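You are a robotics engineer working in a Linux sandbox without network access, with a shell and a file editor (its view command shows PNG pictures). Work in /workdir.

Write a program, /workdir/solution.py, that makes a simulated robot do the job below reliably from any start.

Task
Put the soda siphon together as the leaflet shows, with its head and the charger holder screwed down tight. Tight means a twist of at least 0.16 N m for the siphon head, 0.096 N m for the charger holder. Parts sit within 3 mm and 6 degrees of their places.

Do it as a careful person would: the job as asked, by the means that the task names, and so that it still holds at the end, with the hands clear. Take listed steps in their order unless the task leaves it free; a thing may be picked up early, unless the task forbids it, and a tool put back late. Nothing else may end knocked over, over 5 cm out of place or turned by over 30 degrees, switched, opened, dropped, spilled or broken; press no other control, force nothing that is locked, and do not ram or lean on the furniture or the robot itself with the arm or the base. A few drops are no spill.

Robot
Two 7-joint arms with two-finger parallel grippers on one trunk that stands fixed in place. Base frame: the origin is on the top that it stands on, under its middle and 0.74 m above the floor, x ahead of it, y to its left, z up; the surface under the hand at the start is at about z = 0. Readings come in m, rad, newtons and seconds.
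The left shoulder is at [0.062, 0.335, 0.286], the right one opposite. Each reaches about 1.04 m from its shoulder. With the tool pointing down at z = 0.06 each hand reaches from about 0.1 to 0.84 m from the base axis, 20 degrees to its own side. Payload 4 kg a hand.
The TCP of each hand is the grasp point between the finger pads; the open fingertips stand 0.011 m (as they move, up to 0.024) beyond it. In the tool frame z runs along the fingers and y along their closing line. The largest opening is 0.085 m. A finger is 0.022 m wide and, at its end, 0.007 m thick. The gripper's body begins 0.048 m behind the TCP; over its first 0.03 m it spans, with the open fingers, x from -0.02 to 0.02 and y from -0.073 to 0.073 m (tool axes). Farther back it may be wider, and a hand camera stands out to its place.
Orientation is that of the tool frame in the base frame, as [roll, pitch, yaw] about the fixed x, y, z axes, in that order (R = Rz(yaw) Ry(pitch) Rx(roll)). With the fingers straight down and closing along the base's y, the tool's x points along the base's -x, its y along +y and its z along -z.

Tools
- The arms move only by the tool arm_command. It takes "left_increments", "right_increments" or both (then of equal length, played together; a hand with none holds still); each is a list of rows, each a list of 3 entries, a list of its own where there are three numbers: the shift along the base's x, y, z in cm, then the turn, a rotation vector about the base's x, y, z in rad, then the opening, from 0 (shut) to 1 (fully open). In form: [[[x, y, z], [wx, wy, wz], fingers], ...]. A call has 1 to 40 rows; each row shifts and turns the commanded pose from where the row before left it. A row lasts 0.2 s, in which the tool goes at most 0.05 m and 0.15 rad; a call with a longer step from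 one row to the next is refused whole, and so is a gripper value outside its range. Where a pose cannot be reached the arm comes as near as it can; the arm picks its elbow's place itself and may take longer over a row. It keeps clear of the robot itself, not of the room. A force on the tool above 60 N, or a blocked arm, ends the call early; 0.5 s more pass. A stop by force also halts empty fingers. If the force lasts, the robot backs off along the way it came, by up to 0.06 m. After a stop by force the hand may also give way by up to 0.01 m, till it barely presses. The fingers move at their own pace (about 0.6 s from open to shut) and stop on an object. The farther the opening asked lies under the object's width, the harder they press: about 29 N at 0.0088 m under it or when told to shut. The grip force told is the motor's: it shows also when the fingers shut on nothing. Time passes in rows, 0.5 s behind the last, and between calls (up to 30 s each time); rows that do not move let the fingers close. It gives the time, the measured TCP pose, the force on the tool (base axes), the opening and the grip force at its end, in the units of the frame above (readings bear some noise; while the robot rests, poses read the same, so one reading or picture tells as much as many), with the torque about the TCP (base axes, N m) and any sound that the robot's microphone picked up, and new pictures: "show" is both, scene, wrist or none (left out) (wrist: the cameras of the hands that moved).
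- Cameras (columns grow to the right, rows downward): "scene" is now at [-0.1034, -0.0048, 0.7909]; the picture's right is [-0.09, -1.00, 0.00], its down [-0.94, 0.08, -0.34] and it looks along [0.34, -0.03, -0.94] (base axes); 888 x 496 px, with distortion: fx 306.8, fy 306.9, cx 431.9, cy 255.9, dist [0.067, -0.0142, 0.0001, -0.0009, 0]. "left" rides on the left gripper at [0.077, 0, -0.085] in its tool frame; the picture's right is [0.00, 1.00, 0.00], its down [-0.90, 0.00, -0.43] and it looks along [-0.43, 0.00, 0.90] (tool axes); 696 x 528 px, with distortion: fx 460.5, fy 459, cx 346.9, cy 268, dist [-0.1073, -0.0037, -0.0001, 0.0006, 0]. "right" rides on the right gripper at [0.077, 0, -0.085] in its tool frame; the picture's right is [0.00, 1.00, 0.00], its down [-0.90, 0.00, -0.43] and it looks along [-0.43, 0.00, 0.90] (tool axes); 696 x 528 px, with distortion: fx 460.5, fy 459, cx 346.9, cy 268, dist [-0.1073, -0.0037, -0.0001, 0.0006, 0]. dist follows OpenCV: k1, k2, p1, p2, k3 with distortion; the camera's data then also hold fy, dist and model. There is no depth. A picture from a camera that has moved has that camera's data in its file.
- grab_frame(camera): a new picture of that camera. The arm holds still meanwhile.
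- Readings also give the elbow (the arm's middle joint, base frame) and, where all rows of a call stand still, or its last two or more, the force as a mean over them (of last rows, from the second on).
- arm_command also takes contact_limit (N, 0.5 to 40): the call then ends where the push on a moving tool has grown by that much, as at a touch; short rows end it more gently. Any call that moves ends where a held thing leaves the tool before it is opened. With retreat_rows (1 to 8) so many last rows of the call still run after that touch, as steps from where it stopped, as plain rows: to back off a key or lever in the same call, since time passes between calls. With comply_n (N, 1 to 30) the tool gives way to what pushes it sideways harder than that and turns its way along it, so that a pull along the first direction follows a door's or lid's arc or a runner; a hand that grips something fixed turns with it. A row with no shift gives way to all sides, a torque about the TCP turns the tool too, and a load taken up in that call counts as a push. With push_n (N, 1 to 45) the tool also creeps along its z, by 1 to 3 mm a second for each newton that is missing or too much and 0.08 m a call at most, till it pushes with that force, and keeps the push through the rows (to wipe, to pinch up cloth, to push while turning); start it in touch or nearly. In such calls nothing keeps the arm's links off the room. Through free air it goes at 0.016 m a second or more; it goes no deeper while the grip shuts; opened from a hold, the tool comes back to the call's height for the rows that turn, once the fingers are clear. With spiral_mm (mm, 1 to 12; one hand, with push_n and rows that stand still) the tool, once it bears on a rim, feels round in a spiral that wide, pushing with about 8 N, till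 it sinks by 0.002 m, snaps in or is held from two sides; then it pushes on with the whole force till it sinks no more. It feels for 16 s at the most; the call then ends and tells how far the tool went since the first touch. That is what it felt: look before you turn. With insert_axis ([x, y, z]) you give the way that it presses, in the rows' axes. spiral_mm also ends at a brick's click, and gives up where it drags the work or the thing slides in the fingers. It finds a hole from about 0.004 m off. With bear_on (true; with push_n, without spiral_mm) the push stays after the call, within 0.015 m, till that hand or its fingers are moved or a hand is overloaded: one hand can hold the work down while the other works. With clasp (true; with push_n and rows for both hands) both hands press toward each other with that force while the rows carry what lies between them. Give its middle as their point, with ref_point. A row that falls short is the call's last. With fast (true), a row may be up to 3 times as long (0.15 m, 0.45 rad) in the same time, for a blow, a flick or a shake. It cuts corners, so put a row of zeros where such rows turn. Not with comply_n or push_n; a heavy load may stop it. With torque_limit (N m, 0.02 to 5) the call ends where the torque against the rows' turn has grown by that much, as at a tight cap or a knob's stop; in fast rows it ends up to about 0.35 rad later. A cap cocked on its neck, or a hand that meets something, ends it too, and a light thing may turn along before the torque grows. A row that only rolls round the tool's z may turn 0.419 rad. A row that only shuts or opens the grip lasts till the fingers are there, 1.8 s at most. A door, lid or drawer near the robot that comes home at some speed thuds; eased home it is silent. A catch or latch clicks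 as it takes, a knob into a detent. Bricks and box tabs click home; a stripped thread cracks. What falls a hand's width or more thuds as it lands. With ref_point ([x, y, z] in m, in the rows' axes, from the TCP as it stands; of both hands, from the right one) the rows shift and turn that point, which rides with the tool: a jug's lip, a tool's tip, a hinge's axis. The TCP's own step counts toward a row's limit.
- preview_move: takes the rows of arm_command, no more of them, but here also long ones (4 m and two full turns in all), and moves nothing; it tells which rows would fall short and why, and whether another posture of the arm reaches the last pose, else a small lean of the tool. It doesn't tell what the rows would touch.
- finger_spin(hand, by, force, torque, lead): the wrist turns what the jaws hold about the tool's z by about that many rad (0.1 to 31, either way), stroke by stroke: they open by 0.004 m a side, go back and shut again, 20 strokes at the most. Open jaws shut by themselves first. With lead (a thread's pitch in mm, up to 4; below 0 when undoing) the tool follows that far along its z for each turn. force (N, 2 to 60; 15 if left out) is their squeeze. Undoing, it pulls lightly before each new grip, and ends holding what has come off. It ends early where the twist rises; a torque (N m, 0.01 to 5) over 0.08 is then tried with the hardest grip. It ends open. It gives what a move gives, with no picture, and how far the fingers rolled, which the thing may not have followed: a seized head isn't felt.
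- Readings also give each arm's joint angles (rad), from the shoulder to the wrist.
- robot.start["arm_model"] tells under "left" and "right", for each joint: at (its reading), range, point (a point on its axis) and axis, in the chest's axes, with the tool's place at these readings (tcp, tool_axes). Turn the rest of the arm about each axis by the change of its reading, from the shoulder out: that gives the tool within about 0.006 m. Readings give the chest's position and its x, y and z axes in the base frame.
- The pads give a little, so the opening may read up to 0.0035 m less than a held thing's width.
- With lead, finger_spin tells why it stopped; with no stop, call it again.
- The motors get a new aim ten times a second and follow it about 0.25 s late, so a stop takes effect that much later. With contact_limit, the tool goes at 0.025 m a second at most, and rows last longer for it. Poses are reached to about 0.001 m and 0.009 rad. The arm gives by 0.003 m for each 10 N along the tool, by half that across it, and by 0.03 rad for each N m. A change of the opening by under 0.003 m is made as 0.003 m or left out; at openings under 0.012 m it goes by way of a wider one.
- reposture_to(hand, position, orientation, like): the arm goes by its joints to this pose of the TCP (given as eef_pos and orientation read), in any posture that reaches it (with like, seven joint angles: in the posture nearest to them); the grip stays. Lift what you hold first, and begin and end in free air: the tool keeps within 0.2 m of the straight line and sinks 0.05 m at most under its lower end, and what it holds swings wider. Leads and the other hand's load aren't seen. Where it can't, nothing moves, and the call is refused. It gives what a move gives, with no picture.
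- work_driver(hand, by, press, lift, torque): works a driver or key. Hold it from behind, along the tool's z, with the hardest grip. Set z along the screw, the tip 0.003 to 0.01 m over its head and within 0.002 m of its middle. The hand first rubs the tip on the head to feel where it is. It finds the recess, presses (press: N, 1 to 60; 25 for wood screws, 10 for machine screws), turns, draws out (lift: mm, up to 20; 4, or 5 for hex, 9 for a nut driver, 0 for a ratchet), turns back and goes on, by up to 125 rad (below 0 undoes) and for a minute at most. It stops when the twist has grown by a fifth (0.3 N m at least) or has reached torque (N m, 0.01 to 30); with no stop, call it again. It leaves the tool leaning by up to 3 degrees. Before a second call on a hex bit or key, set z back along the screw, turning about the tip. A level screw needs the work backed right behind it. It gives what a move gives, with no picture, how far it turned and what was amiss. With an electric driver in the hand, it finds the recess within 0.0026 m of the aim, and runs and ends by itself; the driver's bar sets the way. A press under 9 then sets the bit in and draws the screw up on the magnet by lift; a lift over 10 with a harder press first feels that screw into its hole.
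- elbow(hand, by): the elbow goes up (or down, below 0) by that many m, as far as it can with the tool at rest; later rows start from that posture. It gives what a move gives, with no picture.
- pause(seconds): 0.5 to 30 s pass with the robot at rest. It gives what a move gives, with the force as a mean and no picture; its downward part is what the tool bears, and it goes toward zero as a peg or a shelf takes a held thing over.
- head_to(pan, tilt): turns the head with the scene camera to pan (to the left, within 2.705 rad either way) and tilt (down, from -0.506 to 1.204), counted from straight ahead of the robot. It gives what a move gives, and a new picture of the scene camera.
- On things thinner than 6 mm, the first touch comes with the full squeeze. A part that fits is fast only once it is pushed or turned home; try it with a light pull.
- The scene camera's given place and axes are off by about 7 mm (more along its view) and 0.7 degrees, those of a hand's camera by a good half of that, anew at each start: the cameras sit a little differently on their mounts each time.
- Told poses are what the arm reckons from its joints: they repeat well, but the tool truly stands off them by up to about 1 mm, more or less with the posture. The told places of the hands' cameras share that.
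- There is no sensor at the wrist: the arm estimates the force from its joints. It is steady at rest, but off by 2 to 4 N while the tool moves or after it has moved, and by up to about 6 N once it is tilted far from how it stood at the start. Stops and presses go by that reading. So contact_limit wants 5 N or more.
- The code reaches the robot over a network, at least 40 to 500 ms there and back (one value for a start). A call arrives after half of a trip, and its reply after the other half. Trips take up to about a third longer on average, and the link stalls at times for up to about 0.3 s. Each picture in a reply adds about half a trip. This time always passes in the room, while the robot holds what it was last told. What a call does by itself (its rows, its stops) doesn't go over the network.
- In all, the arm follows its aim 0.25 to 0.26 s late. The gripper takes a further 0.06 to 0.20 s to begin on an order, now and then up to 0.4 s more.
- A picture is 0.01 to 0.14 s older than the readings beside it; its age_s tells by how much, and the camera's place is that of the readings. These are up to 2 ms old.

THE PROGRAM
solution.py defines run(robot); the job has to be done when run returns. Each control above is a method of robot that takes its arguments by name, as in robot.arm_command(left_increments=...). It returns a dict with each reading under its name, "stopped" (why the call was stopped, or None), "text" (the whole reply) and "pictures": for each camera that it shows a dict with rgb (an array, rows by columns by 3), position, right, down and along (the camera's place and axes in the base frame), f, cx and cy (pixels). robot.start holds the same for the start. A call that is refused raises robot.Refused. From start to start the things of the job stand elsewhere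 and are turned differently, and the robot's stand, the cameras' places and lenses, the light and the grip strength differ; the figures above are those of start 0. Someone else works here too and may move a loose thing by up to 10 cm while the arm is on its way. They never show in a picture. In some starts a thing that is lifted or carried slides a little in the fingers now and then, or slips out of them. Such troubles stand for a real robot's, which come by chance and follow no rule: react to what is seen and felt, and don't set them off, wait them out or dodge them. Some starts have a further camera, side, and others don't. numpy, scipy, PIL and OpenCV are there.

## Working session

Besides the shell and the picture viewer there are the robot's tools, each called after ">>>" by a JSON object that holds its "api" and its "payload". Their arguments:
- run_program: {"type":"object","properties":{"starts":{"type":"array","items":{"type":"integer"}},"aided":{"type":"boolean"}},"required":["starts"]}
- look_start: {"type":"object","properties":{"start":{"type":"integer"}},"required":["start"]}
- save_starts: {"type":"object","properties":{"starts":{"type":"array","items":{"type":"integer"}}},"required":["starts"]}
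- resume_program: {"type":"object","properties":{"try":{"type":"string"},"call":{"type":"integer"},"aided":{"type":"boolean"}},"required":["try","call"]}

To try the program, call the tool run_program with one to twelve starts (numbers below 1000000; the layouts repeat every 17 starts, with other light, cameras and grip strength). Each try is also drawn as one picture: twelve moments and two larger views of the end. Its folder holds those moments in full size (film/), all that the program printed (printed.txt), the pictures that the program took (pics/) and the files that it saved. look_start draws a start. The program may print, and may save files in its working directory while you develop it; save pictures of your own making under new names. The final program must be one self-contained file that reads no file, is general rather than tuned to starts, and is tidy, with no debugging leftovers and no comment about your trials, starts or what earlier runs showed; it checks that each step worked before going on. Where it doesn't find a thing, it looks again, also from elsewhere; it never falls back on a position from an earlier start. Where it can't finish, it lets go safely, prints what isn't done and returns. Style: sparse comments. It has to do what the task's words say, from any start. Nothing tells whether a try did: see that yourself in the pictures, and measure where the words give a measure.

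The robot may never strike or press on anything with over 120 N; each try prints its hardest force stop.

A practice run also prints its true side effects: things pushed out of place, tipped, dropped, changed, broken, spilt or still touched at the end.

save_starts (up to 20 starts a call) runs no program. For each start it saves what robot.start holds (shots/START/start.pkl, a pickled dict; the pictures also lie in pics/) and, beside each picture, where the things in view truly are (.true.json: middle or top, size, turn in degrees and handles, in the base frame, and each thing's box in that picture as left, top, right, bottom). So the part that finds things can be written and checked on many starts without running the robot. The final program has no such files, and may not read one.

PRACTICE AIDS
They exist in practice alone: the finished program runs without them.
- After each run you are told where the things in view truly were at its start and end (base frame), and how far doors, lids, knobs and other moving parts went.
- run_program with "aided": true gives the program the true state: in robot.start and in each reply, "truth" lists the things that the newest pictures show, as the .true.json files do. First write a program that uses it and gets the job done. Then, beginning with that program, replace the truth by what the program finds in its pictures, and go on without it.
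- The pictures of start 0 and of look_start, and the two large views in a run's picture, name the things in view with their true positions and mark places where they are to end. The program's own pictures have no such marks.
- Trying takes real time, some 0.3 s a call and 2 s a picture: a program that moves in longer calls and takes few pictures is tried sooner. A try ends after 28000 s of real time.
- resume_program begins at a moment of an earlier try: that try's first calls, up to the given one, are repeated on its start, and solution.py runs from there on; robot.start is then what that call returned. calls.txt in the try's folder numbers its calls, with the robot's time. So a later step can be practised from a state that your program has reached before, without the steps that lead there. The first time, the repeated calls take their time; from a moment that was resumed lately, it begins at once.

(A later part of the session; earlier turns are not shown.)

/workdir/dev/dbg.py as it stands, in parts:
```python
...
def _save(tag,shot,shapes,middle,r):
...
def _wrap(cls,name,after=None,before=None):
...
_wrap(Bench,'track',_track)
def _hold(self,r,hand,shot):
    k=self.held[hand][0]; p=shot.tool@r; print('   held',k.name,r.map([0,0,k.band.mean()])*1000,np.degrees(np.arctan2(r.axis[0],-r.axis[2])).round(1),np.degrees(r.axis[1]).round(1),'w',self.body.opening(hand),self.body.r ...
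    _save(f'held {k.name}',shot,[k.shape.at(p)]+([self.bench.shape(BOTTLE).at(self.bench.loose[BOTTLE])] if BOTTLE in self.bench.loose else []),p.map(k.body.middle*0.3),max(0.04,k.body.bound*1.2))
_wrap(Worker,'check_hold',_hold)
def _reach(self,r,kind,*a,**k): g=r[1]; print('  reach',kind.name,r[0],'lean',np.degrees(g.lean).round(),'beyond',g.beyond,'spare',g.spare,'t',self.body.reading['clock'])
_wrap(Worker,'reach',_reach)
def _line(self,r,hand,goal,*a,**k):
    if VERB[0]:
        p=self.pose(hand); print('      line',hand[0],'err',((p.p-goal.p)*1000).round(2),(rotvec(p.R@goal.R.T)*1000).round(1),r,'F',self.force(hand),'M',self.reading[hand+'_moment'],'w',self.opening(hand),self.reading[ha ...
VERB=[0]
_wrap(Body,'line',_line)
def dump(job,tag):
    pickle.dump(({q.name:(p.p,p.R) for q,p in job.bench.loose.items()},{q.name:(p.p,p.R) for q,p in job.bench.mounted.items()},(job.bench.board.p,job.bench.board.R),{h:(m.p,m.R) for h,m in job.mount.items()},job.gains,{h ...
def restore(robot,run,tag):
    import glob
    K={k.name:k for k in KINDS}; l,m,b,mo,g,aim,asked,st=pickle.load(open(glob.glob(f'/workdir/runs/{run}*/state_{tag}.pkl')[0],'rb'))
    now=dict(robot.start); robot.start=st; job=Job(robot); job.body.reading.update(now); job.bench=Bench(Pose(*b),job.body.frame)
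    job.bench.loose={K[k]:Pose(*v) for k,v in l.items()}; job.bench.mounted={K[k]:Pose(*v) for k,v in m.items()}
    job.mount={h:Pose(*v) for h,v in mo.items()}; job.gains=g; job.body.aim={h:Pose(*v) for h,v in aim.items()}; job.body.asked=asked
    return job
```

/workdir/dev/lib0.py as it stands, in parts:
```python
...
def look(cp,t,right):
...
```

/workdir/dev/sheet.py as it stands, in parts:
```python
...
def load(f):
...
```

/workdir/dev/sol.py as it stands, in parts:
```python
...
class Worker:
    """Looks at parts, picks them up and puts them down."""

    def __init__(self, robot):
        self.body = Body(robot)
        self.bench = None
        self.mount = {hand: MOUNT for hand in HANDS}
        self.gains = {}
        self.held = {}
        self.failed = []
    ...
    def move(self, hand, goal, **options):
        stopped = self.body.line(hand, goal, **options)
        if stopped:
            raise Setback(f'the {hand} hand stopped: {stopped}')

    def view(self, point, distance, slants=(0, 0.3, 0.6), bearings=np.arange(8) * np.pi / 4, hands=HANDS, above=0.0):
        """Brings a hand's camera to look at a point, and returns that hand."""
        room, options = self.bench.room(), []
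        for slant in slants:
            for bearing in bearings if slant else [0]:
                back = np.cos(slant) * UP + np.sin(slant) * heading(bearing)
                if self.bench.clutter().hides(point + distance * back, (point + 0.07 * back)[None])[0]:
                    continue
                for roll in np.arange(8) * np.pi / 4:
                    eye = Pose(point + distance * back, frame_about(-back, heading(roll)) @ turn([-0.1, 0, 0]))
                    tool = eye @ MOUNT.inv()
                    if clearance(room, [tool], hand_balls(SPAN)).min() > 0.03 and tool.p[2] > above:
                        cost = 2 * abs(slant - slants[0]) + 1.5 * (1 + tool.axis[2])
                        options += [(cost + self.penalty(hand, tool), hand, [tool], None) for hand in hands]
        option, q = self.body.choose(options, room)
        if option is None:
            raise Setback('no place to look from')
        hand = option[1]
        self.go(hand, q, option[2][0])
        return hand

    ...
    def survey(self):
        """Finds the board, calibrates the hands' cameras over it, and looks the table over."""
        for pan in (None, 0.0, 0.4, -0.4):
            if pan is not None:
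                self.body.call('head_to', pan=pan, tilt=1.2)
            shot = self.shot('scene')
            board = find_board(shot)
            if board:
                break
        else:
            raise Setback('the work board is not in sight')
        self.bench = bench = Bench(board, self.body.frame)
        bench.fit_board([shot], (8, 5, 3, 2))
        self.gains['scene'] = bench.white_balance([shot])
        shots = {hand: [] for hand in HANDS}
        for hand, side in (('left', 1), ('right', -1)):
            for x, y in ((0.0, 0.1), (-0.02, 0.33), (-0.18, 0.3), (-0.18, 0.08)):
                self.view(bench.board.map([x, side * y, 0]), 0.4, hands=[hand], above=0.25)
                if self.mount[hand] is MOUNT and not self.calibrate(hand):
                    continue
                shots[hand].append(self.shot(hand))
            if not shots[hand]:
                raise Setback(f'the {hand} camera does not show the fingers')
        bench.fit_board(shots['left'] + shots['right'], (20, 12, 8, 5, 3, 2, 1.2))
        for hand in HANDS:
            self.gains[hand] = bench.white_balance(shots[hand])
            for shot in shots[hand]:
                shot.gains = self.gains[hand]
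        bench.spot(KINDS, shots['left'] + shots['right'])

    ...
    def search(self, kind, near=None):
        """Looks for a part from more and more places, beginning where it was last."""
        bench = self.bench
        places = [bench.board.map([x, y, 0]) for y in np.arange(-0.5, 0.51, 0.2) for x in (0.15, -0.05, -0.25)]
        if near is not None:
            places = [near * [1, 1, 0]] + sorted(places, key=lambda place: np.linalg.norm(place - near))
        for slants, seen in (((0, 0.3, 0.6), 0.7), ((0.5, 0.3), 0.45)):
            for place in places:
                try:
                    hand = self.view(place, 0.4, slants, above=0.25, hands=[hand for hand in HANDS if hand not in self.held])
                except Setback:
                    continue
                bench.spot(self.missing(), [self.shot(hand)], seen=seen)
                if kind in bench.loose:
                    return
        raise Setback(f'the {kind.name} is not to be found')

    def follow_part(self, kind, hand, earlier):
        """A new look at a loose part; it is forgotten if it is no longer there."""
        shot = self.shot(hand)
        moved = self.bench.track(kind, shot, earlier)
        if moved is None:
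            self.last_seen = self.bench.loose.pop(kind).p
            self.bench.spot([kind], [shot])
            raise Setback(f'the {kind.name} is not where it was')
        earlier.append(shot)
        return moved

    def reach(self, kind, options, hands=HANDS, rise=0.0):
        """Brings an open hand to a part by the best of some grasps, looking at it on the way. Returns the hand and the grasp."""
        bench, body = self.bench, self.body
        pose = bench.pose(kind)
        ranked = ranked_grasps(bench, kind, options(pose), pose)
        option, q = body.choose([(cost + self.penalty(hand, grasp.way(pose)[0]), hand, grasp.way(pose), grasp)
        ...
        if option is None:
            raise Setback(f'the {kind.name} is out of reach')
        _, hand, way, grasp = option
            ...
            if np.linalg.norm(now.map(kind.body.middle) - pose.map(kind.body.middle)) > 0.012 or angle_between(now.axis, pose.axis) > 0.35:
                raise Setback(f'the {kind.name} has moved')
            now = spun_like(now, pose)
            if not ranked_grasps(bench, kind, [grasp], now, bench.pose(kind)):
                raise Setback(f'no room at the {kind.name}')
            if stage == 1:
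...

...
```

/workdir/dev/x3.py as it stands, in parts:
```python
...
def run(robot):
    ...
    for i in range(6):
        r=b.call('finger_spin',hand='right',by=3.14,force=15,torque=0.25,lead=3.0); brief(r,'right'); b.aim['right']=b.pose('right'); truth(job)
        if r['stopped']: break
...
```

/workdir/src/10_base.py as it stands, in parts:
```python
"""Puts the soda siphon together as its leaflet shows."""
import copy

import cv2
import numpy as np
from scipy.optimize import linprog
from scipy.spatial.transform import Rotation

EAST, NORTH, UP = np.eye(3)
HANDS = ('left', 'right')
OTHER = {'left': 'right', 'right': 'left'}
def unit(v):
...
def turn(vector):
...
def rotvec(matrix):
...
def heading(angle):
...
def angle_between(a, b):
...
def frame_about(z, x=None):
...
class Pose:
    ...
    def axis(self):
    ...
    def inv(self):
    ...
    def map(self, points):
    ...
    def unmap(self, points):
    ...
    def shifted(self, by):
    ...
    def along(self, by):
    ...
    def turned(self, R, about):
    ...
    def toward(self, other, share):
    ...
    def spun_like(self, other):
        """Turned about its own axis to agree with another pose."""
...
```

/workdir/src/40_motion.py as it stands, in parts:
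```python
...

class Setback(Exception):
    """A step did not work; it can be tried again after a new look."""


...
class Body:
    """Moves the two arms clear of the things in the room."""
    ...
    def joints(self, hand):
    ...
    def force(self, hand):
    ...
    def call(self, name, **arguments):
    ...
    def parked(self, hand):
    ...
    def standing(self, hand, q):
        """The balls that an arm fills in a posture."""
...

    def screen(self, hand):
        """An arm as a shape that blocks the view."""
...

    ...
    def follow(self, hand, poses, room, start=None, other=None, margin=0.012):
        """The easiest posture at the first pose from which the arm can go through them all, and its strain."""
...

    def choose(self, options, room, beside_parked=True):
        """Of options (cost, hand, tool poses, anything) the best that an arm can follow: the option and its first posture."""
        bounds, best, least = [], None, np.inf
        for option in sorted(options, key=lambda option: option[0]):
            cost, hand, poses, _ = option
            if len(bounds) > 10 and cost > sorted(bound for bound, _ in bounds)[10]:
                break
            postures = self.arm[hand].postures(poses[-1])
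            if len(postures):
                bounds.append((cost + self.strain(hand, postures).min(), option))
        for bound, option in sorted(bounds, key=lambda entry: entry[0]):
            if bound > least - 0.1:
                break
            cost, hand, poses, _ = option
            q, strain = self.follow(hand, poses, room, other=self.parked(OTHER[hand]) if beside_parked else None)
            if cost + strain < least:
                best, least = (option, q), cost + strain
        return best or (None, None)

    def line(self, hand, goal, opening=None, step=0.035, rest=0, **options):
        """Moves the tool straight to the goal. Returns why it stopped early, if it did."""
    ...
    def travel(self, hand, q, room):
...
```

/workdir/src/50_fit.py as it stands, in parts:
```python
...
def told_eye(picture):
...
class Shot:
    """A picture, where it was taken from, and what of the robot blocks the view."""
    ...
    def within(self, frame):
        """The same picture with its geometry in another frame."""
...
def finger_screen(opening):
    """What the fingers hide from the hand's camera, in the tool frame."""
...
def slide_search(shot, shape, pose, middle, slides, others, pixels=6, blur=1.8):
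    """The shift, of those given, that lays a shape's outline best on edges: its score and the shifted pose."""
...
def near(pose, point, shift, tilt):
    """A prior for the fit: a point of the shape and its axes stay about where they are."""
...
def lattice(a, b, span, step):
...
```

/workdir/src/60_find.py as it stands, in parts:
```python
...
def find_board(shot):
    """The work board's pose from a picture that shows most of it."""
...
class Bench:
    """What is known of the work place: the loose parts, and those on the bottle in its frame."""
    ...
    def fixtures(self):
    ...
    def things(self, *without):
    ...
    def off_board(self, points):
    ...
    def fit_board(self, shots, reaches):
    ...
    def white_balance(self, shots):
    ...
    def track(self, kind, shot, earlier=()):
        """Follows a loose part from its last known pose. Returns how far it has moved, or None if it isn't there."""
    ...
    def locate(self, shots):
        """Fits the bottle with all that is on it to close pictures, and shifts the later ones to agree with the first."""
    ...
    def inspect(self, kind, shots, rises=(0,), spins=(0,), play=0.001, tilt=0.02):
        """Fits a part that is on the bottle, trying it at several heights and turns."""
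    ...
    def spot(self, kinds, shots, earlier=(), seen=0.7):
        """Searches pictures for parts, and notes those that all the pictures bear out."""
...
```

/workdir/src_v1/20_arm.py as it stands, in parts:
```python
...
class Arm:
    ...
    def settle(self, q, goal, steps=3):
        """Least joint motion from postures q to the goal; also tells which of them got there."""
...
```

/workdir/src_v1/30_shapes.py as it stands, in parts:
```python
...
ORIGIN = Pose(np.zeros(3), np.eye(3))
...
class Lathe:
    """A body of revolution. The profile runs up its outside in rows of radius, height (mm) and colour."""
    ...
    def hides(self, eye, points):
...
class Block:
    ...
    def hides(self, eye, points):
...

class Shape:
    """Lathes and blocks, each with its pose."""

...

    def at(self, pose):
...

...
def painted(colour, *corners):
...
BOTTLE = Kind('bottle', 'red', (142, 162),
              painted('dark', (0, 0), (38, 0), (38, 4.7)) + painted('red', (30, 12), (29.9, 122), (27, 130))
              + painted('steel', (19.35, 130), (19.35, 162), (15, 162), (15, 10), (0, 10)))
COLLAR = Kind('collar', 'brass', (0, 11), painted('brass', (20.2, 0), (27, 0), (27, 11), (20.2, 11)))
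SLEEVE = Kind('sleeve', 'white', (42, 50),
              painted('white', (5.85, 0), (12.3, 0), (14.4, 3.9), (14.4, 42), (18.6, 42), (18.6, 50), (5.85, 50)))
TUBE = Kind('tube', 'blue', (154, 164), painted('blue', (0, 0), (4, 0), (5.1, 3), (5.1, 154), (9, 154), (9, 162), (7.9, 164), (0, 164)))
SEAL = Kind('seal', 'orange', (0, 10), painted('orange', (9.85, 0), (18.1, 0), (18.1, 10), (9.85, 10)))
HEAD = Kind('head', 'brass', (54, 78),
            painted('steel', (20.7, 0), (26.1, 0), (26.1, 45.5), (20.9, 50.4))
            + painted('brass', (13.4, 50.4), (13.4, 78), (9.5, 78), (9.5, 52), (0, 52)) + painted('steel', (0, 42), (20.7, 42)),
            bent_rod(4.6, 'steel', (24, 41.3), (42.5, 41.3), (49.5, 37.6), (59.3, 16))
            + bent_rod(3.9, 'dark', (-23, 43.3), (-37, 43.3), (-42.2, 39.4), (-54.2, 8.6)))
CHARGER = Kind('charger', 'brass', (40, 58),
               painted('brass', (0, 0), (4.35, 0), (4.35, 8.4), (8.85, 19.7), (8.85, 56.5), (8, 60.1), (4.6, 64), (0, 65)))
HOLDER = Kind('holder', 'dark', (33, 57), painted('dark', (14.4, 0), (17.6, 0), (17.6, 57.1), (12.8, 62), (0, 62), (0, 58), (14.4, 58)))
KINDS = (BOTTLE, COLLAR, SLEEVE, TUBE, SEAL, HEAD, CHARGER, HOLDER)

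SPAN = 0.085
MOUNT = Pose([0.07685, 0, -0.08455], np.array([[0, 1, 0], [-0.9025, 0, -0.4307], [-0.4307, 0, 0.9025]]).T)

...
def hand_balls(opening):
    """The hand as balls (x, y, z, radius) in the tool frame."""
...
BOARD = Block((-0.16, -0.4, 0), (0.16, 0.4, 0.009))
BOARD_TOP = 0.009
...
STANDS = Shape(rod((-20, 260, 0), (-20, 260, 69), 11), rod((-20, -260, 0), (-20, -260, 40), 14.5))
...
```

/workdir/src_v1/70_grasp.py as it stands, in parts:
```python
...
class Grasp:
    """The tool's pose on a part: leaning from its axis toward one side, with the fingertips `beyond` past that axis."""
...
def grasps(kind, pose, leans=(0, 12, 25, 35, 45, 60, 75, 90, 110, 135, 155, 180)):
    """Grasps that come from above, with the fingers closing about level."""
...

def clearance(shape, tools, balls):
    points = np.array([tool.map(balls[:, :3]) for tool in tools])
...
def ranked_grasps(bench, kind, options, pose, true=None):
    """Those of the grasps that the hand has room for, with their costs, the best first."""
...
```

```bash
cd /workdir && python3 - <<'EOF'
def sub(path, a, b, n=1):
    s=open(path).read(); assert s.count(a)>=1,(path,a); assert n!=1 or s.count(a)==1,(path,a,s.count(a)); open(path,'w').write(s.replace(a,b))
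sub('src/10_base.py','import copy\n','import copy\nfrom collections import namedtuple\n')
sub('src/30_shapes.py','''class Shape:
    """Lathes and blocks''','''class Balls:
    def __init__(self, balls):
        self.centres, self.radii = balls[:, :3], balls[:, 3]
        self.middle = self.centres.mean(axis=0)
        self.bound = (np.linalg.norm(self.centres - self.middle, axis=1) + self.radii).max()

    def distance(self, points):
        return (cdist(points, self.centres) - self.radii).min(axis=1)


class Shape:
    """Lathes and blocks''')
sub('src/10_base.py','from scipy.spatial.transform','from scipy.spatial.distance import cdist\nfrom scipy.spatial.transform')
sub('src/30_shapes.py','''KINDS = (BOTTLE, COLLAR, SLEEVE, TUBE, SEAL, HEAD, CHARGER, HOLDER)
''','''KINDS = (BOTTLE, COLLAR, SLEEVE, TUBE, SEAL, HEAD, CHARGER, HOLDER)
# The room that the spout and the lever need as the head turns on the bottle.
SWEEP = Shape(Lathe(painted('dark', (0, 150), (59, 150), (65, 158), (65, 205), (0, 205))))
''')
f='src/40_motion.py'
sub(f,'''    def screen(self, hand):''','''    def taken(self, hand, q, poses):
        """The room that an arm takes up on its way from a posture through some poses."""
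        postures = [q]
        for pose in poses:
            postures.append(self.arm[hand].settle(postures[-1][None], pose, steps=6)[0][0])
        return Shape(Balls(np.vstack([self.standing(hand, q) for q in postures])))

    def screen(self, hand):''')
sub(f,'''    def choose(self, options, room, beside_parked=True):
        """Of options (cost, hand, tool poses, anything) the best that an arm can follow: the option and its first posture."""
        bounds, best, least = [], None, np.inf
        for option in sorted(options, key=lambda option: option[0]):
            cost, hand, poses, _ = option
            if len(bounds) > 10 and cost > sorted(bound for bound, _ in bounds)[10]:
                break
            postures = self.arm[hand].postures(poses[-1])
            if len(postures):
                bounds.append((cost + self.strain(hand, postures).min(), option))
        for bound, option in sorted(bounds, key=lambda entry: entry[0]):
            if bound > least - 0.1:
                break
            cost, hand, poses, _ = option
            q, strain = self.follow(hand, poses, room, other=self.parked(OTHER[hand]) if beside_parked else None)
            if cost + strain < least:
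                best, least = (option, q), cost + strain
        return best or (None, None)
''','''    def choose(self, plans, room, alone=True):
        """The best plan that its arm can follow, with its first posture; alone means with the other arm parked."""
        waiting, best = [(plan.cost, i, False) for i, plan in enumerate(plans)], None
        heapq.heapify(waiting)
        while waiting and (best is None or waiting[0][0] < best.cost - 0.1):
            _, i, reachable = heapq.heappop(waiting)
            cost, hand, way, _, _ = plans[i]
            if reachable:
                q, strain = self.follow(hand, way, room, other=self.parked(OTHER[hand]) if alone else None)
                if cost + strain < (best.cost if best else np.inf):
                    best = plans[i]._replace(cost=cost + strain, posture=q)
            elif len(postures := self.arm[hand].postures(way[-1])):
                heapq.heappush(waiting, (cost + self.strain(hand, postures).min(), i, True))
        return best
''')
sub(f,'''class Setback(Exception):
    """A step did not work; it can be tried again after a new look."""
''','''Plan = namedtuple('Plan', 'cost hand way grasp posture', defaults=(None, None))


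class Setback(Exception):
    """A step did not work; it can be tried again after a new look."""
''')
sub('src/10_base.py','import copy\n','import copy\nimport heapq\n')
f='src/70_grasp.py'
sub(f,'''def clearance(shape, tools, balls):''','''def body_grasps(leans, heights):
    return [Grasp(BOTTLE, side, lean, 0.008, 0.025, (z - 0.0125, z + 0.0125))
            for side in np.radians(np.arange(0, 360, 15)) for lean in np.radians(leans) for z in heights]


def clearance(shape, tools, balls):''')
EOF
python3 --version
cat > src/80_work.py <<'EOF'


# ---------------------------------------------------------------- looking and handling

Held = namedtuple('Held', 'kind grasp pose')


class Worker:
    """Looks at parts, picks them up and puts them down."""

    def __init__(self, robot):
        self.body = Body(robot)
        self.bench = None
        self.mount = {hand: MOUNT for hand in HANDS}
        self.gains = {}
        self.held = {}
        self.last_seen = {}
        self.failed = []

    def picture(self, camera):
        return self.body.robot.grab_frame(camera=camera)['pictures'][camera]

    def shot(self, camera):
        body, picture = self.body, self.picture(camera)
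        eye, screen, tool = told_eye(picture), Shape(), None
        if camera in HANDS:
            tool = eye @ MOUNT.inv()
            eye = tool @ self.mount[camera]
        for hand in HANDS:
            screen += body.screen(hand) + finger_screen(body.opening(hand)).at(tool if hand == camera else body.pose(hand))
        shot = Shot(picture, eye, screen, tool)
        shot.gains = self.gains.get(camera, shot.gains)
        return shot

    def park(self, hand):
        self.body.travel(hand, self.body.parked(hand), self.bench.room())

    def move(self, hand, goal, **options):
        stopped = self.body.line(hand, goal, **options)
        if stopped:
            raise Setback(f'the {hand} hand stopped: {stopped}')

    def penalty(self, hand, tool):
        return sum(1.5 for other, pose in self.failed
                   if hand == other and np.linalg.norm(rotvec(tool.R @ pose.R.T)) < 0.5 and np.linalg.norm(tool.p - pose.p) < 0.06)

    def go(self, plan, alone=True):
        """Travels to where a plan begins. A pose that can't be reached is avoided from then on."""
        try:
            if alone:
                self.park(OTHER[plan.hand])
            self.body.travel(plan.hand, plan.posture, self.bench.room())
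        except Setback:
            self.failed.append((plan.hand, plan.way[0]))
            raise

    def free_hands(self):
        return [hand for hand in HANDS if hand not in self.held]

    def viewpoints(self, point, distance, slants, hands, room, blind, dislike=lambda back: 0):
        """Plans that bring a hand's camera to look at a point."""
        plans = []
        for slant in slants:
            for bearing in np.arange(12) * np.pi / 6 if slant else [0]:
                back = np.cos(slant) * UP + np.sin(slant) * heading(bearing)
                if blind.hides(point + distance * back, (point + 0.15 * distance * back)[None])[0]:
                    continue
                eyes = [Pose(point + distance * back, frame_about(-back, heading(bearing + roll)) @ turn([-0.1, 0, 0]))
                        for roll in np.arange(8) * np.pi / 4]
                tools = [eye @ MOUNT.inv() for eye in eyes]
                for tool, gap in zip(tools, clearance(room, tools, hand_balls(SPAN)).min(axis=1)):
                    cost = 2 * abs(slant - slants[0]) + 1.5 * (1 + tool.axis[2]) + dislike(back)
                    plans += [Plan(cost + self.penalty(hand, tool), hand, [tool]) for hand in hands if gap > 0.03]
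        return plans

    def view(self, point, hands, slants=(0, 0.3, 0.6), distance=0.4):
        """Brings one of the hands to look at a point, and returns that hand."""
        room = self.bench.room()
        plan = self.body.choose(self.viewpoints(point, distance, slants, hands, room, self.bench.fixtures()), room)
        if plan is None:
            raise Setback('no place to look from')
        self.go(plan)
        self.open_wide(plan.hand)
        return plan.hand

    def open_wide(self, hand):
        if self.body.asked[hand] < SPAN:
            self.body.grip(hand, SPAN)

    def calibrate(self, hand):
        pictures, openings = [], []
        for opening in (0.0, 0.04, SPAN):
            openings.append(self.body.grip(hand, opening))
            pictures.append(self.picture(hand))
        mount, support = calibrate(pictures, openings)
        if support > 0.55:
            self.mount[hand] = mount
        return support > 0.55

    def survey(self):
        """Finds the board, calibrates the hands' cameras over it, and looks the table over."""
        for pan in (None, 0.0, 0.4, -0.4):
            if pan is not None:
                self.body.call('head_to', pan=pan, tilt=1.2)
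            shot = self.shot('scene')
            board = find_board(shot)
            if board:
                break
        else:
            raise Setback('the work board is not in sight')
        self.bench = bench = Bench(board, self.body.frame)
        bench.fit_board([shot], (8, 5, 3, 2))
        shots = {hand: [] for hand in HANDS}
        for hand, side in (('left', 1), ('right', -1)):
            for x, y in ((0.0, 0.1), (-0.02, 0.33), (-0.18, 0.3), (-0.18, 0.08)):
                self.view(bench.board.map([x, side * y, 0]), [hand])
                if self.mount[hand] is not MOUNT or self.calibrate(hand):
                    shots[hand].append(self.shot(hand))
            if not shots[hand]:
                raise Setback(f'the {hand} camera does not show the fingers')
        bench.fit_board(shots['left'] + shots['right'], (20, 12, 8, 5, 3, 2, 1.2))
        for hand in HANDS:
            self.gains[hand] = bench.white_balance(shots[hand])
            for shot in shots[hand]:
                shot.gains = self.gains[hand]
        bench.spot(KINDS, shots['left'] + shots['right'])
        bench.surveyed = True

    def missing(self):
        known = (*self.bench.loose, *self.bench.mounted, *(held.kind for held in self.held.values()))
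        return [kind for kind in KINDS if kind not in known]

    def find(self, kind):
        """Looks for a missing part from more and more places, beginning where it was last."""
        bench, last = self.bench, self.last_seen.get(kind)
        places = [bench.board.map([x, y, 0]) for y in np.arange(-0.5, 0.51, 0.2) for x in (0.15, -0.05, -0.25)]
        if last is not None:
            places = [last * [1, 1, 0]] + sorted(places, key=lambda place: np.linalg.norm(place - last))
        for slants, seen in (((0, 0.3, 0.6), 0.7), ((0.6, 0.3), 0.45)):
            for place in places:
                if kind not in self.missing():
                    return
                try:
                    bench.spot(self.missing(), [self.shot(self.view(place, self.free_hands(), slants))], seen=seen)
                except Setback:
                    continue
        if kind in self.missing():
            raise Setback(f'the {kind.name} is not to be found')

    def forget(self, kind, shot):
        self.last_seen[kind] = self.bench.loose.pop(kind).p
        self.bench.spot([kind], [shot])
        raise Setback(f'the {kind.name} is not where it was')

    def look_at(self, kind, hand, earlier):
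        """A new look at a part on the table or on the bottle."""
        bench, shot = self.bench, self.shot(hand)
        if kind in bench.mounted or kind is BOTTLE and bench.mounted:
            if not bench.locate([shot]):
                self.forget(BOTTLE, shot)
        elif bench.track(kind, shot, earlier) is None:
            self.forget(kind, shot)
        earlier.append(shot)

    def grasp_plans(self, kind, options, hands):
        pose = self.bench.pose(kind)
        return [Plan(cost + self.penalty(hand, grasp.way(pose)[0]), hand, grasp.way(pose), grasp)
                for cost, grasp in ranked_grasps(self.bench, kind, options, pose) for hand in hands]

    def reach(self, kind, plan, alone=True):
        """Brings an open hand to a part, looking at it on the way."""
        bench, hand, grasp, shots = self.bench, plan.hand, plan.grasp, []
        pose = plan.way[-1] @ grasp.tool.inv()
        self.go(plan, alone)
        try:
            for near_by in (False, True):
                self.look_at(kind, hand, shots)
                now = bench.pose(kind)
                if np.linalg.norm(now.map(kind.body.middle) - pose.map(kind.body.middle)) > 0.012 or angle_between(now.axis, pose.axis) > 0.35:
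                    raise Setback(f'the {kind.name} has moved')
                if not ranked_grasps(bench, kind, [grasp], now.spun_like(pose), now):
                    raise Setback(f'no room at the {kind.name}')
                _, outside, on = grasp.way(now.spun_like(pose))
                self.move(hand, on.along(-0.025) if near_by else outside, opening=grasp.opening, step=0.025)
            self.move(hand, on, step=0.004, contact_limit=8)
        except Setback:
            self.failed.append((hand, plan.way[0]))
            self.back_out(plan)
            raise

    def back_out(self, plan):
        body, hand = self.body, plan.hand
        if body.asked[hand] < plan.grasp.opening:
            body.grip(hand, plan.grasp.opening)
        depth = (body.aim[hand].p - plan.way[1].p) @ plan.way[1].axis
        if depth > 0.005:
            body.line(hand, body.aim[hand].along(-depth), step=0.015)

    def squeeze(self, plan):
        grasp = plan.grasp
        width = self.body.grip(plan.hand, grasp.width - (0.007 if grasp.kind is SEAL else 0.009))
        if not self.gripping(plan.hand) or abs(width - grasp.width + 0.0015) > 0.004:
            self.failed.append((plan.hand, plan.way[0]))
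            self.back_out(plan)
            raise Setback(f'the fingers missed the {grasp.kind.name}')

    def gripping(self, hand):
        return self.body.reading[hand + '_finger_force'] > 1.5 and self.body.opening(hand) > self.body.asked[hand] + 0.001

    def pick(self, kind):
        """Takes a loose part and lifts it just clear. Returns the hand."""
        bench, body = self.bench, self.body
        pose = bench.loose[kind]
        options = body_grasps((45, 60, 75, 90), (0.07, 0.105)) if kind is BOTTLE else []
        if kind is not BOTTLE or set(bench.mounted) <= {COLLAR}:
            options += grasps(kind, pose)
        plan = body.choose(self.grasp_plans(kind, options, self.free_hands()), bench.room())
        if plan is None:
            self.last_seen[kind] = bench.loose.pop(kind).p
            raise Setback(f'the {kind.name} is out of reach')
        self.reach(kind, plan)
        hand, on = plan.hand, body.aim[plan.hand]
        self.squeeze(plan)
        pose = bench.loose.pop(kind)
        self.hold(hand, Held(kind, plan.grasp, on.inv() @ pose))
        lift = 0.015 * UP
        if pose.axis[2] > 0.9 and (STANDS.at(bench.board) + bench.things()).distance(pose.map(kind.hull)).min() < 0.001:
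            lift = (0.07 if kind is not TUBE else 0.07 + np.clip(pose.p[2], 0, 0.1)) * pose.axis
        self.move(hand, on.shifted(lift), step=0.012)
        self.check_hold(hand, self.shot(hand))
        return hand

    def hold(self, hand, held):
        self.held[hand] = held
        self.body.load[hand] = held.pose.map(held.kind.hull[::max(1, len(held.kind.hull) // 80)])

    def let_go(self, hand):
        """Opens the fingers and draws the hand back. Returns where the part was."""
        body, held = self.body, self.held.pop(hand)
        pose = body.pose(hand) @ held.pose
        body.load[hand] = np.empty((0, 3))
        self.last_seen[held.kind] = pose.p
        body.grip(hand, held.grasp.width + min(held.grasp.spare, 0.014))
        body.line(hand, body.aim[hand].along(-0.05), step=0.015)
        return pose

    def check_hold(self, hand, shot):
        """Measures how the part sits in the fingers. Returns whether the picture showed it."""
        kind, grasp, before = self.held[hand]
        if not self.gripping(hand):
            raise Setback(f'the {kind.name} has left the fingers')
        others = self.bench.things().at(shot.tool.inv())
        shot, middle, shape = shot.within(shot.tool), kind.body.middle, self.bench.shape(kind)
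        grip = grasp.tool.p[2] * UP

        def prior(pose):
            return np.r_[(pose.map(grip) - before.map(grip) * [1, 0, 1]) / [0.002, 0.0003, 0.002], pose.axis[1] / 0.02,
                         rotvec(pose.R @ before.R.T) / 0.1]
        start = before.shifted(-before.map(grip)[1] * NORTH)
        best = fit(shape, start, middle, [shot], prior, others)
        if best.support < 0.6:
            slides = lattice(EAST, UP, 0.015, 0.0007)
            tries = [slide_search(shot, shape, start.turned(turn(a * NORTH), np.zeros(3)), middle, slides, others)
                     for a in np.arange(-0.8, 0.81, 0.04)]
            for _, pose in sorted(tries, key=lambda entry: -entry[0])[:4]:
                found = fit(shape, pose, middle, [shot], prior, others)
                best = found if found.support > best.support + 0.05 else best
        if best.support > 0.35:
            self.hold(hand, Held(kind, grasp, best.pose))
        return best.support > 0.35

    def resting_places(self, hand, dislike):
        """Plans that carry a held part in straight lines, as low as can be, to a free place on the board."""
        bench, (kind, grasp, held), start = self.bench, self.held[hand], self.body.aim[hand]
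        spots = bench.board.map(lattice(0.11 * EAST, 0.33 * NORTH, 1, 0.14) + BOARD_TOP * UP)
        crowding = np.maximum(0.13 - bench.clutter().distance(spots + 0.02 * UP) + kind.body.bound / 2, 0)
        costs = 25 * crowding + dislike(spots)
        now = (start @ held).R
        stances = [(0.0, np.eye(3))] if kind not in (TUBE, CHARGER) else []
        if kind is HEAD:
            stances += [(1.0, R) for R in kind.lying]
        elif kind is not BOTTLE and not kind.ring:
            stances += [(1.0, kind.lying[0] @ turn((np.pi / 2 - grasp.side + flip) * UP)) for flip in (0, np.pi)]
        plans, floor = [], Shape((BOARD, ORIGIN))
        for extra, R in stances:
            for yaw in np.arange(12) * np.pi / 6:
                part = Pose([0, 0, -(kind.hull @ R.T)[:, 2].min()], turn(yaw * UP) @ R)
                part = part.shifted(-part.map(kind.body.middle) * [1, 1, 0])
                tool, spin = part @ held.inv(), np.linalg.norm(rotvec(part.R @ now.T))
                if tool.axis[2] < 0.1 and clearance(floor, [tool.shifted(BOARD_TOP * UP)], hand_balls(grasp.width)).min() > 0.0003:
                    for i in np.argsort(costs)[:25]:
                        for lift in (0.015, 0.06, 0.12, 0.2):
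                            end = tool.shifted(spots[i])
                            way = [start.shifted((lift - 0.015) * UP), end.shifted(lift * UP), end]
                            plans.append(Plan(costs[i] + extra + 0.4 * spin + 10 * lift + 2 * np.linalg.norm(end.p - start.p), hand, way))
        return sorted(plans, key=lambda plan: plan.cost)

    def put_down(self, hand, dislike=lambda spots: 0):
        bench, body, kind = self.bench, self.body, self.held[hand].kind
        room, clutter, balls = bench.room(), bench.clutter(), body.balls(hand)
        for plan in self.resting_places(hand, dislike):
            high, over, end = plan.way
            across = [high.toward(over, share) for share in np.linspace(0, 1, 13)]
            gaps = clearance(clutter, [*across, end], balls).min(axis=1)
            if (gaps[2:] > 0.012).all() and gaps[1] > min(gaps[0], 0.012) - 0.001 and clearance(bench.floor(), across[1:], balls).min() > 0.003:
                if body.follow(hand, [*across, end, end.along(-0.05)], room, start=body.joints(hand))[0] is not None:
                    break
        else:
            raise Setback(f'no place to put the {kind.name} down')
        self.move(hand, high, step=0.015)
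        self.move(hand, over, step=0.015)
        part = end @ self.held[hand].pose
        self.check_hold(hand, self.shot(hand))
        end = part @ self.held[hand].pose.inv()
        self.move(hand, end.shifted(0.008 * UP), step=0.012)
        body.line(hand, end.shifted(-0.001 * UP), step=0.0015, contact_limit=6)
        self.let_go(hand)
        bench.loose[kind] = part
        body.line(hand, body.aim[hand].shifted(0.06 * UP))
        self.look_at(kind, hand, [])
EOF
cat > src/90_job.py <<'EOF'


# ---------------------------------------------------------------- the job

# What each part goes onto, and heights of its lower end over the bottle's foot: where it first meets something,
# where it enters its fit, where it comes to rest, and where it is screwed down to; then the twist that it needs.
Place = namedtuple('Place', 'onto top rim rest tight twist', defaults=(None, None))
PLACES = {
    COLLAR: Place(BOTTLE, 0.162, 0.162, 0.13),
    SLEEVE: Place(BOTTLE, 0.162, 0.162, 0.12),
    TUBE: Place(SLEEVE, 0.17, 0.17, 0.016),
    SEAL: Place(TUBE, 0.18, 0.18, 0.17),
    HEAD: Place(BOTTLE, 0.18, 0.162, 0.155, 0.146, 0.16),
    CHARGER: Place(HEAD, 0.224, 0.224, 0.198),
    HOLDER: Place(HEAD, 0.263, 0.224, 0.214, 0.205, 0.096),
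}
PITCH = 3.0
WORK_SPOT = np.array([0.31, 0.0])


class Job(Worker):
    def __init__(self, robot):
        super().__init__(robot)
        self.unsure, self.done = set(), set()

    def awkwardness(self, spots):
        """How badly a place suits two hands working on the bottle."""
        return 12 * np.maximum(np.linalg.norm((spots[..., :2] - WORK_SPOT) * [1, 0.7], axis=-1) - 0.03, 0)

    def ready_bottle(self):
        """Sees to it that the bottle stands squarely where both hands can work on it."""
        bench = self.bench
        self.find(BOTTLE)
        if BOTTLE in bench.loose:
            pose = bench.loose[BOTTLE]
            if self.awkwardness(pose.p) < 1.1 and pose.axis[2] > 0.999 and abs(bench.off_board(pose.p)) > BOTTLE.radius - 0.004:
                return
            self.pick(BOTTLE)
        self.put_down(self.hand_with(BOTTLE), self.awkwardness)

    def hand_with(self, kind):
        return next((hand for hand, held in self.held.items() if held.kind is kind), None)

    def bring(self, kind, hand):
        """Carries a part over the bottle. Returns the plan, or None if it can't be fitted as it is held."""
        bench, body, place, (_, grasp, held) = self.bench, self.body, PLACES[kind], self.held[hand]
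        bottle, room, plans = bench.loose[BOTTLE], bench.room(), []
        for spin in np.arange(16) * np.pi / 8:
            way = [bottle @ Pose(z * UP, turn(spin * UP)) @ held.inv() for z in (place.top + 0.035, place.rim, place.rest)]
            way.append(way[-1].along(-0.05))
            if clearance(room, way, hand_balls(grasp.width + 0.006)).min() > -0.001 and way[0].axis[2] < 0.05:
                crossing = max(way[0].axis[1] * (1 if hand == 'left' else -1), 0)
                plans.append(Plan(self.penalty(hand, way[0]) + 2 * crossing, hand, way))
        plan = body.choose(plans, room)
        if plan:
            if (body.aim[hand] @ held).p[2] < 0.08:
                self.move(hand, body.aim[hand].along(-0.04).shifted(0.06 * UP), step=0.02)
            self.go(plan)
        return plan

    def watch(self, hand, point, way=()):
        """Brings the other hand's camera to see a point from the side. Returns the hands that have it in view."""
        bench, body, watcher = self.bench, self.body, OTHER[hand]
        room = bench.room() + body.taken(hand, body.joints(hand), way)
        own = unit(((body.pose(hand) @ MOUNT).p - point) * [1, 1, 0])
        plans = self.viewpoints(point, 0.24, (1.2, 1.0, 0.8), [watcher], room, bench.clutter(BOTTLE) + body.screen(hand),
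                                lambda back: 2 * (back @ own) ** 2 + 3 * max(back @ own, 0) ** 2)
        plan = body.choose(plans, room, alone=False)
        if plan is None:
            return [hand]
        self.go(plan, alone=False)
        self.open_wide(watcher)
        return [hand, watcher]

    def measure(self, kind, hands):
        """Measures the held part and what it is to go onto. Returns the part's pose and the middle of the opening for it."""
        bench, hand, onto = self.bench, hands[0], PLACES[kind].onto
        shots = [self.shot(camera) for camera in hands]
        self.check_hold(hand, shots[0])
        tool, screens = shots[0].tool, [shot.screen for shot in shots]
        part = tool @ self.held[hand].pose
        for shot in shots:
            shot.screen += kind.shape.at(part)
        if not bench.locate(shots):
            self.forget(BOTTLE, shots[-1])
        mouth = (bench.loose[onto] if onto is BOTTLE else bench.inspect(onto, shots, play=0.0006, tilt=0.005).pose).map(onto.height * UP)
        if len(shots) > 1:
            for shot, screen in zip(shots, screens):
                shot.screen = screen
            grip = kind.band.mean() * UP
            found = fit(kind.shape, part, grip, shots, near(part, grip, 0.001, 0.03), bench.things(), (8, 5, 3, 2, 1.2, 1.2), 1e-5)
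            if found.support > 0.3:
                part = found.pose
                self.hold(hand, self.held[hand]._replace(pose=tool.inv() @ part))
        return part, mouth

    def line_up(self, kind, hands, height, aside=np.zeros(3)):
        """Sets the held part squarely over its place, at a height. Returns how far off it was."""
        part, mouth = self.measure(kind, hands)
        bottle = self.bench.loose[BOTTLE]
        goal = Pose(mouth + aside + (height - bottle.unmap(mouth)[2]) * bottle.axis, bottle.R).spun_like(part)
        self.move(hands[0], goal @ part.inv() @ self.body.aim[hands[0]], step=0.008)
        return np.linalg.norm(bottle.R.T[:2] @ (goal.p - part.p))

    def lower(self, kind, hands, height):
        """Lowers the lined-up part into its place. Returns whether it got there."""
        body, hand, place, bottle = self.body, hands[0], PLACES[kind], self.bench.loose[BOTTLE]
        for goal in sorted({max(place.rim - 0.006, place.rest), place.rest}, reverse=True):
            end = body.aim[hand].shifted((goal - height - 0.001 * (goal == place.rest)) * bottle.axis)
            if height - goal < 0.015 or not body.line(hand, end.shifted(0.006 * bottle.axis), step=0.004, contact_limit=6):
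                body.line(hand, end, step=0.0015, contact_limit=6)
            part, _ = self.measure(kind, hands)
            height = self.bench.loose[BOTTLE].unmap(part.p)[2]
            if height > goal + 0.003 or angle_between(part.axis, bottle.axis) > 0.08:
                return False
        return True

    def draw_out(self, hand, height):
        """Lifts the held part straight up till its lower end is at a height over the bottle's foot."""
        body = self.body
        rise = height + BOARD_TOP - (body.pose(hand) @ self.held[hand].pose).p[2]
        if rise > 0:
            body.line(hand, body.aim[hand].shifted(rise * UP), step=0.008)

    def seat(self, kind, hand):
        place = PLACES[kind]
        plan = self.bring(kind, hand)
        if plan is None:
            return self.put_down(hand)
        try:
            self.line_up(kind, [hand], place.top + 0.02)
            hands = self.watch(hand, self.bench.loose[BOTTLE].map(place.rim * UP), plan.way)
            if place.top > place.rim:
                self.line_up(kind, hands, place.top + 0.005)
            for attempt in range(6):
                aside = 0.0008 * heading(1.6 * attempt) * (attempt > 1)
                for gap in (0.01, 0.006, 0.004, 0.003, 0.0025):
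                    if self.line_up(kind, hands, place.rim + gap, aside) < 0.0005 and gap < 0.005:
                        break
                if self.lower(kind, hands, place.rim + gap):
                    break
                self.draw_out(hand, place.rim + 0.012)
            else:
                self.failed.append((hand, plan.way[0]))
                raise Setback(f'the {kind.name} does not go in')
        except Setback:
            if self.gripping(hand):
                self.draw_out(hand, place.top + 0.03)
            raise
        self.bench.mounted[kind] = self.bench.loose[BOTTLE].inv() @ self.let_go(hand)
        self.unsure.add(kind)
        self.verify(kind, hands)

    def verify(self, kind, hands):
        """Checks that a part sits in its place; one that doesn't counts as loose again."""
        bench, place = self.bench, PLACES[kind]
        shots = [self.shot(hand) for hand in hands]
        if not bench.locate(shots):
            self.forget(BOTTLE, shots[-1])
        found = bench.inspect(kind, shots, rises=np.arange(-0.002, 0.004, 0.002), tilt=0.05)
        pose = bench.loose[BOTTLE].inv() @ found.pose
        self.unsure.discard(kind)
        if found.support > 0.35 and np.linalg.norm(pose.p - place.rest * UP) < 0.003 and pose.axis[2] > np.cos(0.08):
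            bench.mounted[kind] = Pose([*pose.p[:2], place.rest], np.eye(3)).spun_like(pose)
            return
        del bench.mounted[kind]
        if found.support > 0.35:
            bench.loose[kind] = found.pose
        raise Setback(f'the {kind.name} is not in its place')

    def plan_screwing(self, kind):
        """Plans for one hand to steady the bottle and for the other to take the part from above."""
        bench, body, pairs = self.bench, self.body, []
        holds = body_grasps((80, 85, 90, -85), (0.07, 0.09, 0.1, 0.108))
        gaps = clearance(SWEEP, [grasp.tool for grasp in holds], hand_balls(0.06)).min(axis=1)
        holds = self.grasp_plans(BOTTLE, [grasp for grasp, gap in zip(holds, gaps) if gap > 0.01], HANDS)
        tops = [Grasp(kind, side, 0, 0, 0.02) for side in np.arange(12) * np.pi / 6]
        for hand in HANDS:
            turning = body.choose(self.grasp_plans(kind, tops, [hand]), bench.room())
            if turning:
                on = turning.way[-1]
                rolls = [on.turned(turn(a * UP), on.p) for a in np.arange(1, 6) * np.pi / 3]
                taken = body.taken(hand, turning.posture, [*turning.way, *rolls])
                plans = [plan for plan in holds if plan.hand != hand and clearance(taken, plan.way[1:], hand_balls(SPAN)).min() > 0.015]
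                steadying = body.choose(plans, bench.room() + taken)
                if steadying:
                    pairs.append((steadying, turning))
        if not pairs:
            raise Setback(f'no way to hold the bottle and turn the {kind.name}')
        return min(pairs, key=lambda pair: pair[0].cost + pair[1].cost)

    def height_on_thread(self, kind, hand):
        """Looks at the part between the open fingers, notes how it sits now, and returns its height."""
        bench, place = self.bench, PLACES[kind]
        now = bench.mounted[kind].p[2]
        spins = np.arange(24) * np.pi / 12 if kind is HEAD else (0,)
        found = bench.inspect(kind, [self.shot(hand)], np.arange(place.tight, now + 0.002, 0.002) - now, spins, tilt=0.01)
        if found.support < 0.3:
            raise Setback(f'the {kind.name} is not between the fingers')
        bench.mounted[kind] = bench.loose[BOTTLE].inv() @ found.pose
        return bench.mounted[kind].p[2]

    def twist(self, plan):
        """Turns on with the hardest grip till the fingers slip. Returns the twist that they felt."""
        body, hand = self.body, plan.hand

        def roll(angle):
            self.move(hand, body.aim[hand].turned(turn(angle * body.aim[hand].axis), body.aim[hand].p))
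            return -body.reading[hand + '_moment'] @ body.aim[hand].axis if False else -np.dot(body.reading[hand + '_moment'], body.aim[hand].axis)
        roll(-1.0)
        idle = [roll(0.1) for _ in range(3)]
        self.squeeze(plan)
        felt = [roll(0.1) for _ in range(7)]
        body.grip(hand, plan.grasp.opening)
        print('   twist', np.round(idle, 2), np.round(felt, 2))
        return np.mean(felt[2:]) - np.mean(idle)

    def screw(self, kind):
        bench, body, place = self.bench, self.body, PLACES[kind]
        steadying, turning = self.plan_screwing(kind)
        hand = turning.hand
        self.reach(BOTTLE, steadying)
        try:
            self.squeeze(steadying)
            self.reach(kind, turning, alone=False)
            height = bench.mounted[kind].p[2]
            for _ in range(6):
                reply = body.call('finger_spin', hand=hand, by=2 * np.pi, force=25, torque=1.6 * place.twist, lead=PITCH)
                body.aim[hand], body.asked[hand] = body.pose(hand), body.opening(hand)
                before, height = height, self.height_on_thread(kind, hand)
                print('   spin', reply['stopped'], reply['fingers rolled'], reply['strokes'], 'height', round(height * 1000, 1), 'tcp', body.pose(hand).p)
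                if reply['stopped'] or before - height < 0.0015:
                    break
            twist = self.twist(turning)
            print('   twist', twist, self.height_on_thread(kind, hand))
        finally:
            if np.linalg.norm(body.pose(hand).p - turning.way[-1].p) < 0.04:
                self.back_out(turning)
            self.back_out(steadying)

    def recover(self):
        for hand in list(self.held):
            if not self.gripping(hand):
                self.let_go(hand)

    def fit_part(self, kind):
        bench = self.bench
        self.ready_bottle()
        if kind not in bench.mounted:
            self.find(kind)
            self.seat(kind, self.hand_with(kind) or self.pick(kind))
        if kind in bench.mounted:
            if PLACES[kind].twist:
                self.screw(kind)
            self.done.add(kind)
EOF
python3 - <<'EOF'
s=open('/workdir/dev/dbg.py').read()
a=s.index('def _hold('); b=s.index('def _line(')
s=s[:a]+'''def _hold(self,r,hand,shot):
    k,g,h=self.held[hand]; p=shot.tool@h
    if VERB[0] or not r: print('   held',k.name,r,h.map([0,0,k.band.mean()])*1000,np.degrees(np.arctan2(h.axis[0],-h.axis[2])).round(1),np.degrees(h.axis[1]).round(1),'w',self.body.opening(hand),self.body.reading[hand+'_finger_force'])
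    if not getattr(self,'_meas',0): _save(f'held {k.name} {r}',shot,[k.shape.at(p)],p.map(k.body.middle*0.3),max(0.04,k.body.bound*1.2))
_wrap(Worker,'check_hold',_hold)
def _reach(self,kind,plan,*a,**k): g=plan.grasp; print('  reach',kind.name,plan.hand,'lean',np.degrees(g.lean).round(),'beyond',g.beyond,'spare',g.spare,'cost',round(plan.cost,1),'t',self.body.reading['clock'])
_wrap(Worker,'reach',None,_reach)
def _locate(self,r,shots): self._shots=shots; self._sup=_SUP[0]
_SUP=[0]
def fit(*a,**k):
    r=_fit(*a,**k); _SUP[0]=r.support; return r
_wrap(Bench,'locate',_locate)
def _m0(self,*a): self._meas=1
def _m1(self,r,kind,hands):
    self._meas=0; B=self.bench; part,mouth=r; b=B.loose[BOTTLE]
    d=b.R.T@(part.p-mouth)*1000
    print(f'    meas {kind.name} n{len(hands)} off {d[0]:.2f} {d[1]:.2f} z {b.unmap(part.p)[2]*1000:.1f} tilt {np.degrees(angle_between(part.axis,b.axis)):.2f} sup {B._sup:.2f} {_SUP[0]:.2f} F',self.body.force(hands[0]),'t',self.body.reading['clock'])
    for s in B._shots: _save(f'meas {kind.name}',s,[kind.shape.at(part),B.shape(BOTTLE).at(b)],mouth+0.005*UP,0.05)
_wrap(Job,'measure',_m1,_m0)
def _insp(self,r,kind,shots,*a,**k):
    if k.get('play'): return
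    p=self.loose[BOTTLE].inv()@r.pose; print(f'    inspect {kind.name}',(p.p*1000).round(1),f'tilt {np.degrees(angle_between(p.axis,UP)):.1f} spin {np.degrees(np.arctan2(p.R[1,0],p.R[0,0])):.0f} sup {r.support:.2f}')
    for s in shots: _save(f'insp {kind.name}',s,[kind.shape.at(r.pose),self.things(kind)],r.pose.map(kind.height*UP*0.8),0.06)
_wrap(Bench,'inspect',_insp)
def _watch(self,r,hand,point,*a):
    if len(r)>1:
        e=(self.body.pose(r[1])@MOUNT).p-point; o=(self.body.pose(hand)@MOUNT).p-point
        print('   watch',r[1],'slant',np.degrees(angle_between(e,UP)).round(),'across',np.degrees(angle_between(e*[1,1,0],o*[1,1,0])).round(),'t',self.body.reading['clock'])
    else: print('   watch NONE')
_wrap(Job,'watch',_watch)
'''+s[b:]
s=s.replace("print('DUMP',tag,job.body.reading['clock'])","print('DUMP',tag,job.body.reading['clock'],'calls',_CALLS[0])")
s=s.replace("def dump(job,tag):","""_CALLS=[0]
def _count(self,*a,**k): _CALLS[0]+=1
_wrap(Body,'call',_count); _wrap(Worker,'picture',_count)
def dump(job,tag):""")
s=s.replace("now=dict(robot.start);","now={k:v for k,v in robot.start.items() if k!='arm_model'};")
open('/workdir/dev/dbg.py','w').write(s)
s=open('/workdir/src/90_job.py').read()
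s=s.replace("-body.reading[hand + '_moment'] @ body.aim[hand].axis if False else ","")
open('/workdir/src/90_job.py','w').write(s)
EOF
cat > dev/x2.py <<'EOF'

def run(robot):
    job=Job(robot)
    job.survey()
    print('missing',[k.name for k in job.missing()])
    for k in KINDS[1:]:
        for i in range(6):
            try:
                job.fit_part(k)
            except Setback as e:
                print('SETBACK',e,job.body.reading['clock']); job.recover()
            if k in job.done: break
        else: return print('GAVE UP',k.name)
        dump(job,k.name)
    for h in HANDS: job.park(h)
    print('done'+' '*1500)
EOF
dev/build.sh dev/dbg.py dev/x2.py && python3 -c "import solution" && cat dev/vis.py | head -20
```

```text
Python 3.13.15
from sol import *
import pickle, glob, os, time
np.set_printoptions(precision=2,suppress=True,linewidth=170)
def L(f): return pickle.load(open(f,'rb'))
NAMES={'siphon bottle':'bottle','neck collar':'collar','level sleeve':'sleeve','riser tube':'tube','rubber seal':'seal','siphon head':'head','soda charger':'charger','charger holder':'holder'}
def overlay(shot,shapes,middle,half=None,zoom=4,others=Shape(),size=400,gamma=0.75):
    c=shot.project(middle); half=half or 50
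    z=size/(2*half); M=np.array([[z,0,size/2-z*c[0]],[0,z,size/2-z*c[1]]])
    im=cv2.warpAffine((255*(np.clip(shot.rgb,0,255)/255)**gamma).astype(np.uint8),M,(size,size),flags=cv2.INTER_CUBIC)
    for sh,col in zip(shapes,[(255,0,255),(0,255,255),(255,255,0)]*5):
        uv=shot.outline(sh,middle,others,pixels=max(1.5,7/z))[1]
        for u in uv@M[:,:2].T+M[:,2]: cv2.circle(im,(int(round(u[0]*16)),int(round(u[1]*16))),14,col,-1,cv2.LINE_AA,4)
    return im
def tile(ims,cols,f='/workdir/pics/a.png'):
    ims=list(ims)
    while len(ims)%cols: ims.append(ims[0]*0)
    cv2.imwrite(f,np.vstack([np.hstack(ims[i:i+cols]) for i in range(0,len(ims),cols)])[...,::-1])
def label(im,t): cv2.putText(im,t,(4,14),0,0.45,(255,255,0),1,cv2.LINE_AA); return im
KIND={k.name:k for k in KINDS}
def mounts(): return {k:Pose(*v) for k,v in L('/workdir/dev/mounts.pkl').items()}
```

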